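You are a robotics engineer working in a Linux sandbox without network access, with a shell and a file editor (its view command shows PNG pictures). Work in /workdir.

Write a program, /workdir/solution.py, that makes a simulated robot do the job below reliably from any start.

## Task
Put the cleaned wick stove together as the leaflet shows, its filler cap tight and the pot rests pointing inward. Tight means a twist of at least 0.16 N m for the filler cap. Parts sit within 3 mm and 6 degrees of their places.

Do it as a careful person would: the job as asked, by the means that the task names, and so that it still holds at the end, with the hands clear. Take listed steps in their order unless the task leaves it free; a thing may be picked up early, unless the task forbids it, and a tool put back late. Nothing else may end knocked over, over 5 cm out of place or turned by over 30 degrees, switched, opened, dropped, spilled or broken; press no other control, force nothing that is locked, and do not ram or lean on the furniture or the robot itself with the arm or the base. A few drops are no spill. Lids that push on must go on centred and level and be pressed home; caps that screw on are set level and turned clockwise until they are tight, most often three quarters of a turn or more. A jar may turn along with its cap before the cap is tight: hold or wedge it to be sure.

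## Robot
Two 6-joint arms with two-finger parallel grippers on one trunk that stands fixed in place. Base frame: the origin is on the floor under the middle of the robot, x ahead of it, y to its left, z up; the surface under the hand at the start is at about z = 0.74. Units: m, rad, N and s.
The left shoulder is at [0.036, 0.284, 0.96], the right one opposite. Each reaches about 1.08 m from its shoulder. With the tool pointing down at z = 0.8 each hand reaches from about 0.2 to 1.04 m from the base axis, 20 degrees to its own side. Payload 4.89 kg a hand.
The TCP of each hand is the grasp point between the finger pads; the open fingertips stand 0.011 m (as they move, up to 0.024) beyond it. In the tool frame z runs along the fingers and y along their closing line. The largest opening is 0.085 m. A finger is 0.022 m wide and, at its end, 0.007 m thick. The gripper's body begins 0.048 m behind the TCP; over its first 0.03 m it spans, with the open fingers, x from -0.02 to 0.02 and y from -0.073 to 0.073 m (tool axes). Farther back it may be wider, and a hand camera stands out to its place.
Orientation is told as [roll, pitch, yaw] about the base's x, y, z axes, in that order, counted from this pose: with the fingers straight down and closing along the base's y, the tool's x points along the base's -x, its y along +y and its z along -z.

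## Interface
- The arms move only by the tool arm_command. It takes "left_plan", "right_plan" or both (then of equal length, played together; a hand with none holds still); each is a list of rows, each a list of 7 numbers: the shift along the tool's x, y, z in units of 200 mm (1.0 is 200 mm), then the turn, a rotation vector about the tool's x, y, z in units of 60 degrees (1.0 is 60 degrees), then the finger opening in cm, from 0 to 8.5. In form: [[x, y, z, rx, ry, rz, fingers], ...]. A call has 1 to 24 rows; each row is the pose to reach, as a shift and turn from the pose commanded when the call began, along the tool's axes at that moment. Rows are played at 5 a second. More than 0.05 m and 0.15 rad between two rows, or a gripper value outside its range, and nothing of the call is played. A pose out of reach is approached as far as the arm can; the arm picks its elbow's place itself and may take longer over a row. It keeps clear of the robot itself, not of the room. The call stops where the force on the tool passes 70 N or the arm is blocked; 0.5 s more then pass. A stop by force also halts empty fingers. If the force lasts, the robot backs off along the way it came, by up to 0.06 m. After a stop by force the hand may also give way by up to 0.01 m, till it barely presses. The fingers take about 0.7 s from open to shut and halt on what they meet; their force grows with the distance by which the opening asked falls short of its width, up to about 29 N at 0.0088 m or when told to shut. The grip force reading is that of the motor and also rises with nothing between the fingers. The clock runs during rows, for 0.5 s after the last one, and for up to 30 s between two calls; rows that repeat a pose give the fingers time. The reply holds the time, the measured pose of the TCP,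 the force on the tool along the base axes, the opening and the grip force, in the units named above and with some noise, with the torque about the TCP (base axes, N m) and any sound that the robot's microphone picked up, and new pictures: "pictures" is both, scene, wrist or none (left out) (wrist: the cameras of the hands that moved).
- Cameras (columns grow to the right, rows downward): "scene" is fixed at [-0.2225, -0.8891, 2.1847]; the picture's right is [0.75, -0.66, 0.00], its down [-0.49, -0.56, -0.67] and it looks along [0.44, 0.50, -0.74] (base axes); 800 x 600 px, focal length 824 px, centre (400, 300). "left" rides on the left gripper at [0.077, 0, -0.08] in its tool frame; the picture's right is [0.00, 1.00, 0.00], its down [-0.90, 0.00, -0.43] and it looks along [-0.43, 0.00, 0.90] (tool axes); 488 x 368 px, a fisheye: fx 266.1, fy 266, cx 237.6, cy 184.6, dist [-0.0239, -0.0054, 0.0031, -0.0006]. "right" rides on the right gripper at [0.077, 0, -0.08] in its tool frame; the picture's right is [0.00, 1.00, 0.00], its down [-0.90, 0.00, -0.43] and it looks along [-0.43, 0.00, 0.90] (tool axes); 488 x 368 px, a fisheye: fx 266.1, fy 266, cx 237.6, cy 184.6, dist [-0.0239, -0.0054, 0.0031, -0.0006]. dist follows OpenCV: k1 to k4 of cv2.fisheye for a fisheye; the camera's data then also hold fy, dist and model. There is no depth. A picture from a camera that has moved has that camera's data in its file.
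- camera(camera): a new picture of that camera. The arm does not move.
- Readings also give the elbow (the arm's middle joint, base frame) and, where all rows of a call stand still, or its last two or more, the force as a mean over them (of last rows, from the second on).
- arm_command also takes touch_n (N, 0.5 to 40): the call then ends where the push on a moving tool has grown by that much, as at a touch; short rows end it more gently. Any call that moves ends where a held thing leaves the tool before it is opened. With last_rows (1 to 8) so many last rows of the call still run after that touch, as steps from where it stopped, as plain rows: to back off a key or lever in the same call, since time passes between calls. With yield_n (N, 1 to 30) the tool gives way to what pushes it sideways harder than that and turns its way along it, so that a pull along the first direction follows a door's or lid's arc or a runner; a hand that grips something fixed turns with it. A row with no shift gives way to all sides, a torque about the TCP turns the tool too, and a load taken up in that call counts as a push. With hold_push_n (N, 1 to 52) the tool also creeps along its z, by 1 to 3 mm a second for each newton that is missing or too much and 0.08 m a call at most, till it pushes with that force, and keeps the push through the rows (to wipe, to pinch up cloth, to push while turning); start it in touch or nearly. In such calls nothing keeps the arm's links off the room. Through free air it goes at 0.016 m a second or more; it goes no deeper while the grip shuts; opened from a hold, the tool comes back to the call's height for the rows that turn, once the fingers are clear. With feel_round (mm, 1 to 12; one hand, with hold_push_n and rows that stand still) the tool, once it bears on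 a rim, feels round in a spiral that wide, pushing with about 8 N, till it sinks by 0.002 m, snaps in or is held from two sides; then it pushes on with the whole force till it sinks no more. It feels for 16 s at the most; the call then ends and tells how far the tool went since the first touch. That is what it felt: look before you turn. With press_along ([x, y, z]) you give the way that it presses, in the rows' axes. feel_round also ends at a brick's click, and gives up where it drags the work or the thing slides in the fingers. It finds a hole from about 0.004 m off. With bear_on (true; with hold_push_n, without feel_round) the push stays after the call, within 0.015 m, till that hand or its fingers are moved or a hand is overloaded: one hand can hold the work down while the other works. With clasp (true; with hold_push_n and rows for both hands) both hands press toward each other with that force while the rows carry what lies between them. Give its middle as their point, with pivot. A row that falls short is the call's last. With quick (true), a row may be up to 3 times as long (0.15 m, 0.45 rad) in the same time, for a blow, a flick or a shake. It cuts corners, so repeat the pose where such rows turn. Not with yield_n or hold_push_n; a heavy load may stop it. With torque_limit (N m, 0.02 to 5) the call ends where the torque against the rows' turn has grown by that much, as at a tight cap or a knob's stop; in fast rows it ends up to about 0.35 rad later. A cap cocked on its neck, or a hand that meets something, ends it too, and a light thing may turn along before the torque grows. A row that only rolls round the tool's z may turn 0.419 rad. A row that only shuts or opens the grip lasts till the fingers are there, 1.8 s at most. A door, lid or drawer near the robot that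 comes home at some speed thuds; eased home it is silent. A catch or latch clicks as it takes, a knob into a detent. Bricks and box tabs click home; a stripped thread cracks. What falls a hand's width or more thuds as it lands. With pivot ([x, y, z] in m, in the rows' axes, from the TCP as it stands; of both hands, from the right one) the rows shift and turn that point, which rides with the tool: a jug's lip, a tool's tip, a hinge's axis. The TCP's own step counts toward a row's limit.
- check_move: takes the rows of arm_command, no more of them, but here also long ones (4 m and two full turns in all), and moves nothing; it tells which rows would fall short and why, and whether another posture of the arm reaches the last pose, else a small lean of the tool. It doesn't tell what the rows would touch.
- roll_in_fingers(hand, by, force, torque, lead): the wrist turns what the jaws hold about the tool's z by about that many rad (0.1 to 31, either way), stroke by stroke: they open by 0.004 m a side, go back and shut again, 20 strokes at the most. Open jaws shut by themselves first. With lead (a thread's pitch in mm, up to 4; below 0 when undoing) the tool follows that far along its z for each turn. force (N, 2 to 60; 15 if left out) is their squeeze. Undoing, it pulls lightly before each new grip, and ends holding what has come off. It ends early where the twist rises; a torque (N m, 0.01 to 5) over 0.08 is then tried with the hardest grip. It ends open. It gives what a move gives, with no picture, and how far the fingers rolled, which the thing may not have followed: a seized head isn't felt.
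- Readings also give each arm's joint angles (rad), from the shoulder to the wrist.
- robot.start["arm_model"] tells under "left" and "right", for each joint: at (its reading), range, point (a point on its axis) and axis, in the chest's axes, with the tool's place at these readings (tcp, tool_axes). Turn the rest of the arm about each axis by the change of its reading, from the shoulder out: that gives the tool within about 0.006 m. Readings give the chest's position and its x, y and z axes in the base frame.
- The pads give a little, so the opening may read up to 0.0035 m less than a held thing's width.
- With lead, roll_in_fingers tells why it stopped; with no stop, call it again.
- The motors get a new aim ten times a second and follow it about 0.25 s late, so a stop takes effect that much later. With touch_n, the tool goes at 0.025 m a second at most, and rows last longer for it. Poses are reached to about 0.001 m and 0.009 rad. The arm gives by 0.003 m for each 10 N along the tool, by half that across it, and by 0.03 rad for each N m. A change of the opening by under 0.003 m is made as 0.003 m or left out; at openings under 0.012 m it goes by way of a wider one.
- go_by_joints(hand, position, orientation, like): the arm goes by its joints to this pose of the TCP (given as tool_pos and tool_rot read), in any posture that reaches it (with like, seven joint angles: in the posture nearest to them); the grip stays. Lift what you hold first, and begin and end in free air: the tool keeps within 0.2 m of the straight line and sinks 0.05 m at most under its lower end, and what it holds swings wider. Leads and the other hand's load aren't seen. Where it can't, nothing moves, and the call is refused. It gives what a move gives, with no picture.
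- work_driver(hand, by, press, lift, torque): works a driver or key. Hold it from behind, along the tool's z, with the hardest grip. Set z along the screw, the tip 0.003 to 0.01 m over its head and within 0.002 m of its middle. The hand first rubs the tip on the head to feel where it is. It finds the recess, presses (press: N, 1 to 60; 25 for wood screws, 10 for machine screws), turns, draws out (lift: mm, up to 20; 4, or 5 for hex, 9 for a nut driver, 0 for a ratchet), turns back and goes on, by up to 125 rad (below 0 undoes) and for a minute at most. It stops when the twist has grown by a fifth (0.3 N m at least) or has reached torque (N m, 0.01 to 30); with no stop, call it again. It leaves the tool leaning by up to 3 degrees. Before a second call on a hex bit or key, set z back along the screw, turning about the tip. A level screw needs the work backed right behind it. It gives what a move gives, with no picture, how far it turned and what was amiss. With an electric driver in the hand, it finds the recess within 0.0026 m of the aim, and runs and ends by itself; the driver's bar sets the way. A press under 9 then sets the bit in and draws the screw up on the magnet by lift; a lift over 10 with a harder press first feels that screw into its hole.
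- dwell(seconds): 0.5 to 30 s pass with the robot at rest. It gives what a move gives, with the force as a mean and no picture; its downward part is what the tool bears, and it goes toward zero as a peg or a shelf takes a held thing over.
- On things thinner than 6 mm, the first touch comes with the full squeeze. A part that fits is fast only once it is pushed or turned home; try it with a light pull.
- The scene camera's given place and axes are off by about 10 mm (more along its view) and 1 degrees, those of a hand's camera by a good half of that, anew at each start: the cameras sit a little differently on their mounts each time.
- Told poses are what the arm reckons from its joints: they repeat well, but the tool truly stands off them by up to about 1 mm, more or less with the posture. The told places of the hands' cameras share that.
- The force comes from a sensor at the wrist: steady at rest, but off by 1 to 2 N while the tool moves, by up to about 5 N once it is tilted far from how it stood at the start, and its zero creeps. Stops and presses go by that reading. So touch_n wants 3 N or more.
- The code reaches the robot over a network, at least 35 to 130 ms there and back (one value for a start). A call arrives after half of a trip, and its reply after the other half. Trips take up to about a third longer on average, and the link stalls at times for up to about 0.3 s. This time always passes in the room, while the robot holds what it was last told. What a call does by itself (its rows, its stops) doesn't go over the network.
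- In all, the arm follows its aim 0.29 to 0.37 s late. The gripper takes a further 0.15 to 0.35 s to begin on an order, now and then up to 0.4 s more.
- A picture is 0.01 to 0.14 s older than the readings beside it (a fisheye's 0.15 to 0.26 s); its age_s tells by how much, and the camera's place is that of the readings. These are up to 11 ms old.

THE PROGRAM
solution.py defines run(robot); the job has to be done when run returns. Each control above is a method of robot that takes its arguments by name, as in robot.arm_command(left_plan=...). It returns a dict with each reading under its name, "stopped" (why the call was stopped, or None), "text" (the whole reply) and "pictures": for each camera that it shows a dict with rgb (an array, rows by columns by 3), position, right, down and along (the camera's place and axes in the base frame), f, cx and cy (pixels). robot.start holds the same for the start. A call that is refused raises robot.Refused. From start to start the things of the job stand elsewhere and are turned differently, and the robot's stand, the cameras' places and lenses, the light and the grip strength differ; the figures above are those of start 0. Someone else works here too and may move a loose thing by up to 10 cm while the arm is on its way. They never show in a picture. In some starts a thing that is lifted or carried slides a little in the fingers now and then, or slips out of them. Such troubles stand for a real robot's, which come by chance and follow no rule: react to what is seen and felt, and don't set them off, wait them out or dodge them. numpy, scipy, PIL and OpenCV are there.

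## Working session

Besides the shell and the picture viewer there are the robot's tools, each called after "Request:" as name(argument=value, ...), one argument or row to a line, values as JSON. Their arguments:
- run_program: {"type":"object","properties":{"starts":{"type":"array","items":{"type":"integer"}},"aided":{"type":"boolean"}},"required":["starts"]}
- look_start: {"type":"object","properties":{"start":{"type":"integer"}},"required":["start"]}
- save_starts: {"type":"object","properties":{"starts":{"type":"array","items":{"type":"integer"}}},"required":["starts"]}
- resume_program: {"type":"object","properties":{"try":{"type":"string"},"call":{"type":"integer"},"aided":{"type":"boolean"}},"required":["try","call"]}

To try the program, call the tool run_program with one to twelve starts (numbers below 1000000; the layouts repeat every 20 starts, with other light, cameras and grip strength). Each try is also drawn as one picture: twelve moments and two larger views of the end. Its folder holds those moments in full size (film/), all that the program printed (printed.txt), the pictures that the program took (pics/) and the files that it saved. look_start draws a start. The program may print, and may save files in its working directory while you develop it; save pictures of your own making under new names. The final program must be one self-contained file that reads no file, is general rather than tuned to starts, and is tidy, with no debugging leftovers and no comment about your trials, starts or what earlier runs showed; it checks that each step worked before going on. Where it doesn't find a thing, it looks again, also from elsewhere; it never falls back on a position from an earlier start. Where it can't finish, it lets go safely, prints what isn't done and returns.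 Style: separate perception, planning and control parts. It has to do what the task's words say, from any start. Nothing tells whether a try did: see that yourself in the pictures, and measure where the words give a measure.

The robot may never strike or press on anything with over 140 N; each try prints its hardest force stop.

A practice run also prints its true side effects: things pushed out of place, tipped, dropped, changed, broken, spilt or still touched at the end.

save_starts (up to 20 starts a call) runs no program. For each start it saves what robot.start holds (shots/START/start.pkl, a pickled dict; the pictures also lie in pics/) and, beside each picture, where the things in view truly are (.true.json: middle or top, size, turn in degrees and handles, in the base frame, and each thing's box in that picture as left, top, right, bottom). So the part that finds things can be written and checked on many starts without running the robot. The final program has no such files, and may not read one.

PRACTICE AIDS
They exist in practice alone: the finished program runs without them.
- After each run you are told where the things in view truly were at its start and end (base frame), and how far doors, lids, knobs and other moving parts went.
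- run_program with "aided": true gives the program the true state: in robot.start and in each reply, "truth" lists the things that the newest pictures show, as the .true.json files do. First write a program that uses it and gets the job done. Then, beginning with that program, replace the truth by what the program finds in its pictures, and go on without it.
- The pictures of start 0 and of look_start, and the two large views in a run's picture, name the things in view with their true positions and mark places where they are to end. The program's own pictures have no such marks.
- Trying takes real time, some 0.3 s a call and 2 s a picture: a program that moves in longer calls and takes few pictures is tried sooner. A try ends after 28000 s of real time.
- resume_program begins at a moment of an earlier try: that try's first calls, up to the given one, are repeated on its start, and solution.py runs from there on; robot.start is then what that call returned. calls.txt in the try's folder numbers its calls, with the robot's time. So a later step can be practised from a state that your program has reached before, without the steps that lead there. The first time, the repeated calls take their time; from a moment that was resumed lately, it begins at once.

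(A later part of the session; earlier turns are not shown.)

```bash
cd /workdir; cat src/e_a_paths.py src/e_b_plan.py
```

```text
# ======================================================================================
# Planning: hand poses and paths
# ======================================================================================

DOWN = frame(axes=np.diag([-1.0, 1.0, -1.0]))
SIDES = {"left": 1, "right": -1}
CAMERA_PLACE = np.array([0.077, 0.0, -0.08])
CAMERA_AXIS = np.array([-0.43, 0.0, 0.90])


def hand_down(position, yaw=0.0):
    return upright(position, yaw) @ DOWN


def lean_and_yaw(tool):
    """Splits a tool's orientation into a turn about the vertical and a lean that follows it."""
    along = -tool[:3, 2]
    lean = unit(np.cross(UP, along)) * np.arccos(np.clip(along[2], -1, 1))
    return lean, yaw_of(frame(axes=turn(-lean)) @ tool @ DOWN)


class Posture:
    """How an arm stands, elbow up, when its tool is at a pose; the sizes are those of the arm's model."""

    TOOL_LENGTH, WRIST_LENGTH, WRIST_ASIDE, REACH, ROLL_RANGE = 0.242, 0.1, 0.134, 0.817, 3.05

    def __init__(self, side, tool):
        self.foot = np.array([0.06, 0.42 * SIDES[side], 0.96])
        wrist = tool[:3, 3] - self.TOOL_LENGTH * tool[:3, 2]
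        x, y, _ = wrist - self.foot
        self.bearing = np.arctan2(y, x) + SIDES[side] * np.arcsin(min(self.WRIST_ASIDE / np.hypot(x, y), 1))
        across = heading(self.bearing + np.pi / 2)
        link = np.cross(tool[:3, 2], across)
        self.bend = np.linalg.norm(link)
        self.roll = np.arctan2(-link @ tool[:3, 1], -link @ tool[:3, 0])
        self.forearm_end = wrist - self.WRIST_LENGTH * unit(link) + SIDES[side] * self.WRIST_ASIDE * across
        self.stretch = np.linalg.norm(self.forearm_end - self.foot)
        self.joints = np.array([wrist, wrist - self.WRIST_LENGTH * unit(link), self.forearm_end])

    @property
    def strain(self):
        """How awkward the posture is; infinite where the arm can't take it."""
        if abs(self.roll) > self.ROLL_RANGE - 0.12 or not 0.2 < self.stretch < self.REACH - 0.012 or self.bend < 0.4:
            return np.inf
        return 0.1 * self.roll ** 2 + 8 * max(self.stretch - 0.68, 0)


def strain(side, *tools):
    return sum(Posture(side, tool).strain for tool in tools) / len(tools)


def within_reach(side, tool):
    """The pose, drawn toward the arm as far as it takes to reach it."""
    posture = Posture(side, tool)
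    while posture.stretch > Posture.REACH - 0.025:
        tool = shifted(tool, -0.01 * heading(posture.bearing))
        posture = Posture(side, tool)
    return tool


def straight_path(side, start, goal, pace, turn_pace):
    """Poses on the line from start to goal; the wrist turns the way that stays within its range."""
    (lean, yaw), (last_lean, last_yaw) = lean_and_yaw(start), lean_and_yaw(goal)
    first, last = Posture(side, start), Posture(side, goal)
    about = last.roll + last.bearing - first.roll - first.bearing
    swing = about + wrapped(last_yaw - yaw - about)
    shift, bend = goal[:3, 3] - start[:3, 3], last_lean - lean
    count = int(max(np.linalg.norm(shift) / pace, (abs(swing) + np.linalg.norm(bend)) / turn_pace)) + 1
    return [frame(start[:3, 3] + k * shift, turn(lean + k * bend) @ turn(UP * (yaw + k * swing))) @ DOWN
            for k in np.arange(1, count + 1) / count]


def view_of(point, distance, yaw=0.0, pitch=0.0):
    """The tool pose whose camera looks at the point from that distance."""
    axes = turn(UP * yaw) @ turn([0, pitch, 0]) @ DOWN[:3, :3]
    return frame(point - axes @ (CAMERA_PLACE + distance * CAMERA_AXIS), axes)


# ======================================================================================
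# Planning: the steps, their grips and their seats
# ======================================================================================

class Grip:
    """A tool pose in a part's frame. The jaws, in mm, come at the part so wide, hold it and let go of it."""

    def __init__(self, pose, jaws):
        self.pose = pose
        self.opening, self.width, self.release = np.array(jaws) * MM


def from_above(place, yaw, tips, jaws):
    """The grip that has the fingertips at that height once they hold the part; sizes in mm."""
    return Grip(hand_down(np.array([place[0], place[1], tips]) * MM + UP * finger_reach(jaws[1] * MM), yaw), jaws)


def around_axis(tips, jaws):
    return [from_above((0, 0), yaw, tips, jaws) for yaw in np.arange(0, 360, 15) * DEG]


def along_radius(radius, tips, jaws, angles=range(0, 360, 15)):
    return [from_above(radius * heading(angle * DEG), (angle + side) * DEG, tips, jaws)
            for angle in angles for side in (-90, 90)]


def wall_pinches(radius, height):
    return [((0, y, z), (0, 1, 0), (22, 4.6, 16)) for y in (-radius, radius) for z in (9, height - 9)]


def on_axis(height, yaws=(0,)):
    return [((0, 0, height), yaw) for yaw in yaws]


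class Step:
    """One step of the leaflet; sizes in mm and degrees.

    The part goes, in one of the grips, to one of the seats on its base and meets its guide `entry`
    above it. A pinch is a place, a closing line and the jaws by which it can be taken at any slant.
    """

    def __init__(self, shape, base, seats, entry, grips, pinches=()):
        self.shape, self.base, self.entry, self.grips, self.pinches = shape, base, entry * MM, grips, pinches
        self.seats = [upright(np.array(place) * MM, yaw * DEG) for place, yaw in seats]

    def gap(self, seat, pose):
        return (inverse(seat) @ pose)[2, 3]

    def sits(self, seat, pose):
        """Whether a part is all the way down on a seat, and not with one side on its guide."""
        local = inverse(seat) @ pose
        yaw = abs(wrapped(yaw_of(local), self.shape.period)) if self.shape.period else 0.0
        high_side = local[2, 3] + self.shape.radius * np.sin(tilt_of(local))
        return (np.hypot(*local[:2, 3]) < 3 * MM and max(tilt_of(local), yaw) < 5 * DEG
                and -5 * MM < local[2, 3] < 2.8 * MM and high_side < 0.65 * self.entry)


PEG_ANGLES = (60, 180, 300)
THIN_WALL = (22, 3.9, 8)
CAP_TRAVEL = 5.2 * MM
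LEAFLET = [
    Step(CAP, TANK, [((*NECK, 72), 0)], 7, around_axis(2, (50, 34, 42)), [((0, 0, 12), (0, 1, 0), (52, 34, 46))]),
    Step(SMALL, TANK, on_axis(109.7), 9.5, around_axis(48, (75, 57, 68)),
         [((0, 0, z), (0, 1, 0), (78, 57, 72)) for z in (25, 40, 55)]),
    Step(LARGE, TANK, on_axis(109.7), 7.5, along_radius(45.3, 62, THIN_WALL), wall_pinches(45.3, 80)),
    Step(SPREADER, TANK, on_axis(183.8), 7, around_axis(12, (36, 16, 28)), [((0, 0, 8), (0, 1, 0), (76, 58, 72))]),
    Step(SHIELD, TANK, on_axis(109.7), 7.5, along_radius(64.2, 60, THIN_WALL), wall_pinches(64.2, 78)),
    Step(PLATE, TANK, on_axis(192, (0, 120, 240)), 13, along_radius(79.7, 3.3, (52, 38, 48), PEG_ANGLES)),
] + 3 * [
    Step(REST, PLATE, [(73.5 * heading(angle * DEG) + 2 * UP, angle) for angle in PEG_ANGLES], 14,
         [from_above((0, 0), yaw, 8, (30, 14, 26)) for yaw in (0, np.pi)], [((-11.9, 0, 22), (1, 0, 0), (76, 60.6, 72))]),
]


def slanted_grips(part, pinches):
    """Grips with a level closing line that come in at all slants and keep the fingertips off the ground."""
    ground = part.outline[:, 2].min()
    for place, closing, jaws in pinches:
        level = part.pose[:3, :3] @ closing
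        if abs(level[2]) > 0.35:
            continue
        for sign, slant in itertools.product((1, -1), np.arange(-60, 61, 15) * DEG):
            along = turn(level * slant) @ unit(level * level[2] - UP)
            axes = np.column_stack([np.cross(sign * level, along), sign * level, along])
            tips = apply(part.pose, np.array(place) * MM) + 8 * MM * along
            tips[2] = max(tips[2], ground + (1.5 + 11 * abs(axes[2, 0])) * MM)
            yield Grip(inverse(part.pose) @ frame(tips - finger_reach(jaws[1] * MM) * along, axes), jaws)


# ======================================================================================
# Planning: who carries what, and where to
# ======================================================================================

@functools.lru_cache(maxsize=None)
def hand_points(opening):
    """Points all over the fingers, the gripper, its camera and the wrist, in the tool frame."""
    points = []
    for body in hand_bodies(opening) + [Box((19, -24, -115), (104, 24, -64)), Box((-36, -36, -200), (36, 36, -85))]:
        ticks = [np.linspace(low, high, int((high - low) / 0.008) + 2) for low, high in zip(body.low, body.high)]
        grid = np.array(list(itertools.product(*ticks)))
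        points.append(grid[body.distance(grid) > -0.1 * MM])
    return np.vstack(points)


def clearance(points, obstacles):
    """The least distance between the points and the things near them."""
    least = 1.0
    for thing in obstacles:
        near = points[np.linalg.norm(points[:, :2] - thing.position[:2], axis=1) < thing.shape.radius + 0.09]
        if len(near):
            least = min(least, thing.distance(near).min())
    return least


def backed(tool, distance):
    return tool @ frame((0, 0, -distance))


class Transfer:
    """Which hand takes which part by which grip, and where it leaves it: on a seat of its base,
    or else on a free spot of the table, which is given as the tool's pose."""

    def __init__(self, side, part, grip, cost, seat=None, spot=None):
        self.side, self.part, self.grip, self.cost, self.seat, self.spot = side, part, grip, cost, seat, spot


class Planner:
    """Chooses among the ways to do a step; misses are the tool poses at which a part couldn't be taken."""

    CRUISE, APPROACH = 0.24, 0.05
    AWKWARD = 6.0

    def __init__(self, world):
        self.world, self.misses = world, []

    def aloft(self, tool, load=None):
        """The pose right above the given one at which the hand and its load, in the tool frame, clear everything."""
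        points = hand_points(0.05) if load is None else np.vstack([hand_points(0.05), load])
        return shifted(tool, UP * max(self.world.table + self.CRUISE - apply(tool, points)[:, 2].min(), 0))

    def strain(self, side, tool, part, hold):
        """How awkward it is to hold a part at that pose and to carry it aloft there."""
        return strain(side, tool, self.aloft(tool, apply(inverse(hold), part.shape.points)))

    def room(self, tool, opening, part):
        """How near the hand comes to anything but the part, on its way in and out."""
        world, hand = self.world, hand_points(opening)
        ways = [backed(tool, self.APPROACH)] + [tool] * (tilt_of(tool @ DOWN) > 10 * DEG)
        points = np.vstack([apply(tool, hand)] + [apply(way, hand) + UP * lift for way in ways for lift in (0, 0.035, 0.07)])
        body = apply(tool, hand[hand[:, 2] < -0.03])
        behind = world.far_edge + 0.025 + 0.35 * (body[:, 2] - world.table) - body[:, 0]
        return min(clearance(points, world.without(part)), body[:, 2].min() - world.table - 4 * MM, behind.min())

    def wrist_is_free(self, side, tool):
        joints = Posture(side, tool).joints
        return joints[:, 2].min() > self.world.table + 0.1 and clearance(joints, self.world.things) > 0.07

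    def taking(self, part, grip):
        """The cost, for each hand, of taking a part by a grip."""
        tool = part.pose @ grip.pose
        costs = {side: self.strain(side, tool, part, grip.pose) for side in SIDES}
        costs = {side: cost for side, cost in costs.items() if np.isfinite(cost) and self.wrist_is_free(side, tool)}
        room = self.room(tool, grip.opening, part) if costs else -1
        missed = sum(np.linalg.norm(offset(miss, tool) * [40, 40, 40, 2, 2, 2]) < 1 for miss in self.misses)
        return {side: cost + 4 * np.exp(-room / 0.005) + 5 * missed for side, cost in costs.items() if room > -4 * MM}

    def plain_grips(self, step, part):
        return step.grips if tilt_of(part.pose) < 35 * DEG else []

    def direct(self, step):
        """The ways of bringing a part straight to a seat."""
        base = self.world.base_of(step)
        for part in self.world.loose(step.shape):
            for grip in self.plain_grips(step, part):
                seats = self.world.free_seats(step)
                if not step.shape.period:
                    flips = (0,) if step.shape is CAP else (0, np.pi)
                    seats = [seats[0] @ upright((0, 0, 0), flip - lean_and_yaw(grip.pose)[1]) for flip in flips]
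                for (side, cost), seat in itertools.product(self.taking(part, grip).items(), seats):
                    effort = self.strain(side, base.pose @ seat @ grip.pose, part, grip.pose)
                    if np.isfinite(effort):
                        yield Transfer(side, part, grip, cost + effort, seat=seat)

    def detour(self, step):
        """The best way of standing a part that lies toppled, hemmed in or too far off on a handy spot."""
        options = []
        for part in self.world.loose(step.shape):
            slanted = [grip for grip in slanted_grips(part, step.pinches)
                       if part.distance(apply(part.pose @ grip.pose, hand_points(grip.opening))).min() > MM]
            for grip in slanted + self.plain_grips(step, part):
                slant, left_over = self.stand_up(part, grip.pose)
                slants = np.array([tilt_of(part.pose @ grip.pose @ DOWN), tilt_of(slant @ DOWN)])
                options += [Transfer(side, part, grip, cost + 8 * left_over + 2 * (slants ** 2).sum())
                            for side, cost in self.taking(part, grip).items()]
        for transfer in sorted(options, key=lambda option: option.cost)[:12]:
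            transfer.spot = self.spot(transfer.side, transfer.part, transfer.grip.pose, transfer.grip.opening)
            if transfer.spot is not None:
                return transfer
        return None

    def stand_up(self, part, hold):
        """The tool's orientation that sets a part most nearly on its foot, and the tilt that is left."""
        load, hand = apply(inverse(hold), part.shape.points), hand_points(0.05)
        for pitch in np.linspace(np.clip(np.arctan2(hold[2, 0], -hold[2, 2]), -60 * DEG, 60 * DEG), 0, 13):
            tool = frame(axes=turn([0, pitch, 0])) @ DOWN
            if apply(tool, hand[hand[:, 2] < -0.03])[:, 2].min() > apply(tool, load)[:, 2].min() + 0.017:
                break
        return tool, tilt_of(tool @ inverse(hold))

    def spot(self, side, part, hold, opening):
        """The tool's pose at which it sets a part down on a free spot in front of the tank, or None."""
        world, radius = self.world, part.shape.radius
        slant, load = self.stand_up(part, hold)[0], apply(inverse(hold), part.shape.points)
        others, handy = world.without(part), world.tank.position[:2] - [0.2, 0]
        places = itertools.product(np.arange(0.33 + radius, 0.75, 0.025), np.arange(-0.45, 0.46, 0.025) + handy[1])
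        for place in sorted(places, key=lambda place: np.linalg.norm(place - handy)):
            if clearance(np.array([[*place, world.table + 0.01]]), others) < min(radius + 0.02, 0.085):
                continue
            for yaw in np.array([0, -1, 1, -2, 2, -3, 3, -4, 4, -5, 5, 6]) * 30 * DEG:
                tool = upright((0, 0, 0), yaw) @ slant
                points = apply(tool, load)
                tool = shifted(tool, np.r_[place - points[:, :2].mean(0), world.table - points[:, 2].min()])
                if (np.isfinite(self.strain(side, tool, part, hold)) and self.wrist_is_free(side, tool)
                        and clearance(apply(tool, load), others) > 0.008 and self.room(tool, opening, part) > 0.012):
                    return tool
        return None

    def plan(self, step):
        """The next transfer toward getting the step done, or None."""
        best = min(self.direct(step), key=lambda transfer: transfer.cost, default=None)
        if best and best.cost < self.AWKWARD:
            return best
        detour = self.detour(step)
        return detour if detour and (not best or detour.cost < best.cost - 2) else best
```

```bash
cd /workdir; cat src/f_arm.py src/g_job.py
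```

```text
# ======================================================================================
# Control: one arm
# ======================================================================================

class Setback(Exception):
    """Something didn't go as planned; the step has to be taken up again."""


class Arm:
    """One arm with its gripper and its camera."""

    MAX_ROWS = 24

    def __init__(self, robot, side):
        self.robot, self.side = robot, side
        self.mount, self.grip = Mount(), None
        self._read(robot.start)
        self.asked = min(self.opening, 0.085)

    def _read(self, reply):
        axes = Rotation.from_euler("xyz", reply[self.side + "_tool_rot"]).as_matrix()
        self.pose = frame(reply[self.side + "_tool_pos"], axes) @ DOWN
        self.opening = reply[self.side + "_grip_width"]
        self.force = np.array(reply.get(self.side + "_mean force", reply[self.side + "_wrist_force"]))
        self.torque = np.array(reply[self.side + "_ft_torque"])
        return reply["stopped"]

    @property
    def position(self):
        return self.pose[:3, 3]

    @property
    def yaw(self):
        return lean_and_yaw(self.pose)[1]

    def _row(self, pose):
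        step = offset(np.eye(4), inverse(self.pose) @ pose)
        return [float(v) for v in (*step[:3] / 0.2, *step[3:] / (60 * DEG), self.asked * 100)]

    def _play(self, poses, **options):
        plan = {self.side + "_plan": [self._row(pose) for pose in poses]}
        try:
            stopped = self._read(self.robot.arm_command(**plan, **options))
        except self.robot.Refused as refusal:
            raise Setback(f"the {self.side} arm refused a move: {refusal}")
        if stopped and "left the tool" in stopped:
            raise Setback("the part slipped out of the fingers")
        return stopped

    def move(self, *goals, pace=0.04, turn_pace=0.13, hold=0, **options):
        """Goes through the goals on straight lines, pace metres a row; gives the reason of a stop, or None."""
        poses, start = [], self.pose
        for goal in goals:
            poses += straight_path(self.side, start, goal, pace, turn_pace)
            start = goal
        poses += [start] * hold
        for first in range(0, len(poses), self.MAX_ROWS):
            stopped = self._play(poses[first:first + self.MAX_ROWS], **options)
            if stopped:
                return stopped
        return None

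    def go(self, *goals, **options):
        """A move through free air, which has to arrive."""
        stopped = self.move(*goals, hold=2, **options)
        error = offset(self.pose, goals[-1])
        if stopped or np.linalg.norm(error[:3]) > 0.01 or np.linalg.norm(error[3:]) > 0.06:
            raise Setback(f"the {self.side} hand didn't get where it should: {stopped or 'out of reach'}")

    def settle(self, goal):
        """Takes out what small error a move has left."""
        for _ in range(3):
            if np.linalg.norm(offset(self.pose, goal) * [1, 1, 0.5, 0.05, 0.05, 0.1]) < 0.4 * MM:
                break
            self.go(goal)

    def feel(self, goal, force, pace=0.005):
        """Goes slowly toward the goal till it touches something; gives how much of the way is left."""
        stopped = self.move(goal, pace=pace, hold=1, touch_n=force)
        return np.linalg.norm(self.position - goal[:3, 3]) if stopped else 0.0

    def set_fingers(self, opening):
        self.asked = opening
        self._play([self.pose] * 3)

    def holds(self):
        return abs(self.opening - self.grip.width) < min(3 * MM, 0.55 * self.grip.width)

    def picture(self):
        data = self.robot.camera(camera=self.side)["pictures"][self.side]
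        return Picture(data, self.mount, self.pose, self.opening)


# ======================================================================================
# Control: the job
# ======================================================================================

class Assembler:
    """Works through the leaflet; looks before each move that matters and checks each result."""

    ATTEMPTS = 8
    TIGHT = 0.28

    def __init__(self, robot):
        self.arms = {side: Arm(robot, side) for side in SIDES}
        self.world = World()
        self.planner = Planner(self.world)
        self.active = self.arms["right"]

    # ---- moving about ----

    def load(self, arm):
        return next((thing for thing in self.world.things if thing.carrier is arm), None)

    def aloft(self, arm, tool):
        part = self.load(arm)
        return self.planner.aloft(tool, part and apply(part.local, part.shape.points))

    def travel(self, arm, goal):
        """Goes up, over everything, and ends aloft at or above the goal."""
        if self.active not in (None, arm):
            self.park(self.active)
        self.active = arm
        start, goal = (within_reach(arm.side, self.aloft(arm, tool)) for tool in (arm.pose, goal))
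        arm.go(start, *(self.aloft(arm, tool) for tool in straight_path(arm.side, start, goal, 0.036, 0.12)))

    def park(self, arm):
        self.active = arm
        self.travel(arm, hand_down([0.36, 0.45 * SIDES[arm.side], self.world.table + 0.38]))
        self.active = None

    # ---- looking ----

    def look_from(self, arm, tool):
        self.travel(arm, tool)
        return arm.picture()

    def overview(self, side, x, y, yaw=0.0):
        """A picture of the table around a place."""
        self.arms[side].asked = 0.085
        place = [np.clip(x, 0.35, 0.72), np.clip(y, -0.5, 0.6), self.world.table + 0.31]
        return self.look_from(self.arms[side], hand_down(place, yaw))

    def find_tank(self, arm):
        for x, y in ((0.6, 0.05), (0.5, -0.1), (0.6, 0.2), (0.7, -0.1), (0.45, 0.15)):
            tank, rating = self.world.sight_tank(self.overview(arm.side, x, y))
            if rating >= World.PLAUSIBLE:
                return tank
        raise Setback("the tank isn't to be seen")

    def calibrate_camera(self, arm):
        """Looks at the bare tank from all round to learn how the camera sits."""
        tank = self.world.tank or self.find_tank(arm)
        arm.mount.pose, pictures, sightings = np.eye(4), [], []
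        for yaw, pitch in ((0, 0), (0, 25), (60, 0), (-40, -20), (-70, 0), (-130, 0)):
            view = view_of(tank.position + UP * 0.125, 0.26, yaw * SIDES[arm.side] * DEG, pitch * DEG)
            pictures.append(self.look_from(arm, view))
            sightings.append(self.world.sight_tank(pictures[-1], tank.position - 0.15, tank.position + 0.15))
            if sightings[-1][1] >= World.PLAUSIBLE + 0.05:
                tank = sightings[-1][0]
        if max(rating for _, rating in sightings) < World.PLAUSIBLE:
            self.world.set_tank(self.find_tank(arm))
            raise Setback("the tank was lost from sight")
        self.world.set_tank(calibrate(arm.mount, pictures, sightings))
        if min(self.world.rating(self.world.tank, [picture]) for picture in pictures) < World.PLAUSIBLE + 0.05:
            raise Setback("the views of the tank don't agree")

    def take_stock(self, pictures, low, high, step):
        self.world.follow_tank(pictures)
        self.world.forget_moved(pictures, World.PLAUSIBLE)
        self.world.find_missing(pictures, low, high, step)

    def survey(self, side, step=None):
        """Looks over one side of the tank and notes the things there."""
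        sign, middle = SIDES[side], self.world.tank.position[1]
        pictures = [self.overview(side, x, middle + sign * y)
                    for x, y in ((0.68, 0.16), (0.68, 0.36), (0.5, 0.36), (0.5, 0.16))]
        edges = np.sort([middle - sign * 0.12, sign])
        self.take_stock(pictures, (0, edges[0]), (1, edges[1]), step)

    def look_around(self, place, step, yaw=0.0):
        """Takes stock anew around a place where something has changed."""
        side = "left" if place[1] > self.world.tank.position[1] else "right"
        pictures = [self.overview(side, place[0] + x, place[1] + y, yaw)
                    for x, y in ((0.08, 0), (-0.03, 0.09), (-0.03, -0.09))]
        self.take_stock(pictures, place[:2] - 0.28, place[:2] + 0.28, step)

    def measure_stack(self, arm, tool):
        """Measures the tank, and each part on it, from where the plate is going to hide them."""
        arm.asked = 0.085
        pictures = [self.look_from(arm, tool)]
        if not self.world.follow_tank(pictures):
            raise Setback("the tank isn't where it was")
        pictures.append(self.look_from(arm, shifted(arm.pose, UP * 0.04)))
        self.world.refine({thing: freedom(MM, MM, 0, DEG * bool(thing.shape.period))
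                           for thing in riders(self.world.tank, self.world.things)}, pictures, (3, 2, 1.5, 1.5))

    def check_hold(self, arm, pictures):
        """Measures how the part lies in the fingers, where it may have slid."""
        part = self.load(arm)
        if not arm.holds() or not self.world.follow_held(part, pictures):
            raise Setback(f"the {part.shape.name} isn't held as it should be")

    def look_at_work(self, arm, base):
        """Measures the held part and its base in one picture."""
        world, pictures = self.world, [arm.picture()]
        self.check_hold(arm, pictures)
        if self.load(arm).shape is PLATE:
            found = world.rating(base, pictures) >= World.GONE
        else:
            found = world.follow_tank(pictures)
            world.refine({base: freedom(MM, MM, 0.2 * DEG * (base.shape is PLATE), 0.5 * DEG)}, pictures, (2, 1.5, 1.5))
        if not found:
            raise Setback("the tank isn't where it was")

    # ---- handling ----

    def grasp(self, arm, part, grip):
        """Comes down on a part, looking from afar and from near, and shuts the fingers on it."""
        world, name = self.world, part.shape.name

        def come_to(distance):
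            if arm.feel(backed(part.pose @ grip.pose, distance), 5) > 2.5 * MM:
                self.planner.misses.append(part.pose @ grip.pose)
                raise Setback(f"something is in the way to the {name}")

        arm.grip, arm.asked = grip, grip.opening
        pictures = [self.look_from(arm, backed(part.pose @ grip.pose, Planner.APPROACH))]
        if not world.follow_tank_if_seen(pictures) or world.forget_moved(pictures):
            raise Setback("something has been moved")
        come_to(Planner.APPROACH)
        if world.confirm(part, [arm.picture()], slightly(part)) < World.GONE:
            raise Setback(f"the {name} isn't where it was")
        arm.go(backed(part.pose @ grip.pose, Planner.APPROACH))
        come_to(0)
        arm.set_fingers(0)
        if not arm.holds():
            self.planner.misses.append(part.pose @ grip.pose)
            raise Setback(f"the fingers didn't get the {name}")

    def pick(self, arm, part, grip):
        self.grasp(arm, part, grip)
        part.ride(arm)
        if arm.feel(shifted(arm.pose, UP * 0.02), 9) > 5 * MM:
            part.ride(None)
            raise Setback(f"the {part.shape.name} doesn't come free")
        self.check_hold(arm, [arm.picture()])

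    def let_go(self, arm):
        if self.load(arm):
            self.load(arm).ride(None)
        arm.set_fingers(max(arm.grip.release, arm.asked))
        arm.grip = None
        arm.move(backed(arm.pose, 0.05), pace=0.008, hold=2)

    def put_down(self, arm, spot):
        self.travel(arm, spot)
        arm.feel(shifted(spot, -UP * 0.01), 4)
        self.let_go(arm)

    def set_on(self, arm, step, base, seat):
        """Brings the held part over a seat and lowers it by feel till it's down; tries around where it isn't."""
        part = self.load(arm)

        def tool_at(height, aside=0):
            return shifted(base.pose @ seat, UP * height + aside) @ inverse(part.local)

        self.travel(arm, tool_at(0))
        self.look_at_work(arm, base)
        self.travel(arm, tool_at(0))
        arm.feel(tool_at(step.entry + 0.012), 5)
        self.look_at_work(arm, base)
        for aside in [0, 0, *(1.3 * MM * heading(np.array([0, 3, 1, 4, 2, 5]) * 60 * DEG))]:
            arm.go(tool_at(step.entry + 3 * MM, aside))
            arm.settle(tool_at(step.entry + 3 * MM, aside))
            arm.feel(tool_at(-5 * MM, aside), 4, pace=0.002)
            self.look_at_work(arm, base)
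            gap = step.gap(base.pose @ seat, part.pose)
            note("gap", gap * 1000)
            if gap < 0.45 * step.entry:
                return
            arm.go(shifted(arm.pose, UP * max(step.entry + 6 * MM - gap, 6 * MM)))
            self.look_at_work(arm, base)
        raise Setback(f"the {step.shape.name} doesn't go onto its seat")

    def tighten(self, arm, centre):
        """Screws the cap down stroke by stroke, in a swing that keeps the fingers off the burner."""
        swing, front, zero = 35 * DEG, yaw_of(self.world.tank.pose), 0.0
        for _ in range(40):
            end = nudged(arm.pose, np.r_[0, 0, 0, UP * wrapped(front - swing - arm.yaw)])
            if arm.move(end, turn_pace=0.1, hold=2, torque_limit=0.12, hold_push_n=3):
                twists = []
                while wrapped(arm.yaw - front) > -swing and len(twists) < 16:
                    arm.move(nudged(arm.pose, np.r_[0, 0, 0, UP * -0.04]), turn_pace=0.021, hold=2)
                    twists.append(arm.torque[2] - zero)
                    note("twist", float(twists[-1]), arm.yaw / DEG, float(zero))
                    if len(twists) >= 2 and np.mean(twists[-2:]) >= self.TIGHT:
                        return
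                if len(twists) == 16 and np.mean(twists[-8:]) >= 0.2:
                    return
            arm.set_fingers(arm.grip.release)
            arm.go(hand_down(centre, front + swing), turn_pace=0.3)
            zero = 0.7 * zero + 0.3 * arm.torque[2]
            arm.set_fingers(0)
            if not arm.holds():
                raise Setback("the cap has left the neck")
        raise Setback("the cap doesn't get tight")

    def check_seated(self, arm, step, part, base, seat):
        world, pictures = self.world, [arm.picture()]
        part.ride(base)
        world.follow_tank(pictures)
        part.ride(None)
        freedoms = {part: freedom(2 * MM, 3 * MM, 3 * DEG, 2 * DEG * bool(part.shape.period))}
        if step.shape is not PLATE:
            freedoms[base] = freedom(MM, MM, 0, 0.5 * DEG)
        world.refine(freedoms, pictures)
        note("seated", step.shape.name, pv(inverse(base.pose @ seat) @ part.pose), world.rating(part, pictures))
        if world.rating(part, pictures) < World.GONE or not step.sits(base.pose @ seat, part.pose):
            raise Setback(f"the {step.shape.name} doesn't sit right")
        part.ride(base)

    # ---- the steps ----

    def close_tank(self, step, arm, cap):
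        """Tightens the cap that is held on the neck."""
        tank = self.world.tank
        seat = tank.pose @ step.seats[0]
        self.tighten(arm, np.r_[cap.position[:2], (seat @ arm.grip.pose)[2, 3] + CAP_TRAVEL / 2])
        cap.ride(None)
        cap.pose = seat
        self.let_go(arm)
        self.check_seated(arm, step, cap, tank, step.seats[0])

    def already_there(self, step):
        """Takes over a part that is found on its seat; a cap is made sure of by tightening it."""
        world, base = self.world, self.world.base_of(step)
        for part, seat in itertools.product(world.loose(step.shape), world.free_seats(step)):
            if step.shape is CAP and np.linalg.norm(part.position - (base.pose @ seat)[:3, 3]) < CAP_TRAVEL + 3 * MM:
                part.pose, grip = upright(part.position, yaw_of(base.pose)), step.grips[0]
                arm = self.arms[min(SIDES, key=lambda side: strain(side, part.pose @ grip.pose))]
                self.grasp(arm, part, grip)
                self.close_tank(step, arm, part)
                return True
            if step.sits(base.pose @ seat, part.pose):
                part.ride(base)
                return True
        return False

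    def carry_out(self, step, transfer):
        arm, part, seat, base = self.arms[transfer.side], transfer.part, transfer.seat, self.world.base_of(step)
        if step.shape is PLATE:
            self.measure_stack(arm, base.pose @ seat @ transfer.grip.pose)
        self.pick(arm, part, transfer.grip)
        if step.shape is CAP:
            self.set_on(arm, step, base, shifted(seat, UP * CAP_TRAVEL))
            self.close_tank(step, arm, part)
        else:
            self.set_on(arm, step, base, seat)
            self.let_go(arm)
            self.check_seated(arm, step, part, base, seat)

    def do_step(self, step):
        """Adds one part to the stove; where it lies badly, it is stood on a handy spot first."""
        for _ in range(4):
            for side in SIDES:
                if not self.world.loose(step.shape):
                    self.survey(side, step)
            if not self.world.loose(step.shape):
                raise Setback(f"the {step.shape.name} isn't to be seen")
            if self.already_there(step):
                return
            transfer = self.planner.plan(step)
            if not transfer:
                raise Setback(f"there's no way to take the {step.shape.name}")
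            note("plan", step.shape.name, transfer.side, pv(transfer.part.pose @ transfer.grip.pose @ DOWN), transfer.cost, transfer.spot is not None and pv(transfer.spot @ DOWN))
            if transfer.spot is None:
                return self.carry_out(step, transfer)
            self.pick(self.arms[transfer.side], transfer.part, transfer.grip)
            self.put_down(self.arms[transfer.side], transfer.spot)
            self.look_around(transfer.part.position, step)
        raise Setback(f"the {step.shape.name} doesn't stay on its foot")

    # ---- recovering ----

    def free_hand(self):
        """Stands what the working hand still holds on a free spot, and draws the hand clear."""
        arm = self.active
        if not arm or not arm.grip:
            return
        part = self.load(arm)
        if part and arm.opening < 0.4 * arm.grip.width:
            self.world.things.remove(part)
        elif part:
            arm.feel(shifted(arm.pose, UP * 0.02), 9)
            spot = self.planner.spot(arm.side, part, inverse(part.local), arm.grip.opening)
            return self.put_down(arm, arm.pose if spot is None else spot)
        self.let_go(arm)

    def regroup(self, step, attempt):
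        place = self.active.position if self.active else self.world.tank.position
        self.free_hand()
        self.look_around(place, step, (0.5, 0, -0.5)[attempt % 3])

    def persist(self, action, recover=None):
        """Tries the action till it works; tells whether it did."""
        for attempt in range(self.ATTEMPTS):
            try:
                if attempt and recover:
                    recover(attempt)
                action()
                return True
            except Setback as setback:
                print(f"Setback: {setback}.")
        return False

    def prepare(self, side):
        self.calibrate_camera(self.arms[side])
        self.survey(side)

    def assemble(self):
        """Gives the steps that aren't done."""
        if not all(self.persist(lambda: self.prepare(side)) for side in SIDES):
            return LEAFLET
        for index, step in enumerate(LEAFLET):
            self.planner.misses = []
            if not self.persist(lambda: self.do_step(step), lambda attempt: self.regroup(step, attempt)):
                return LEAFLET[index:]
        return []

    def finish(self):
        self.free_hand()
        if self.active:
            self.park(self.active)


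def run(robot):
    assembler = Assembler(robot)
    undone = assembler.assemble()
    assembler.persist(assembler.finish)
    print("Not done: " + ", ".join(step.shape.name for step in undone) if undone else "The stove is put together.")
```

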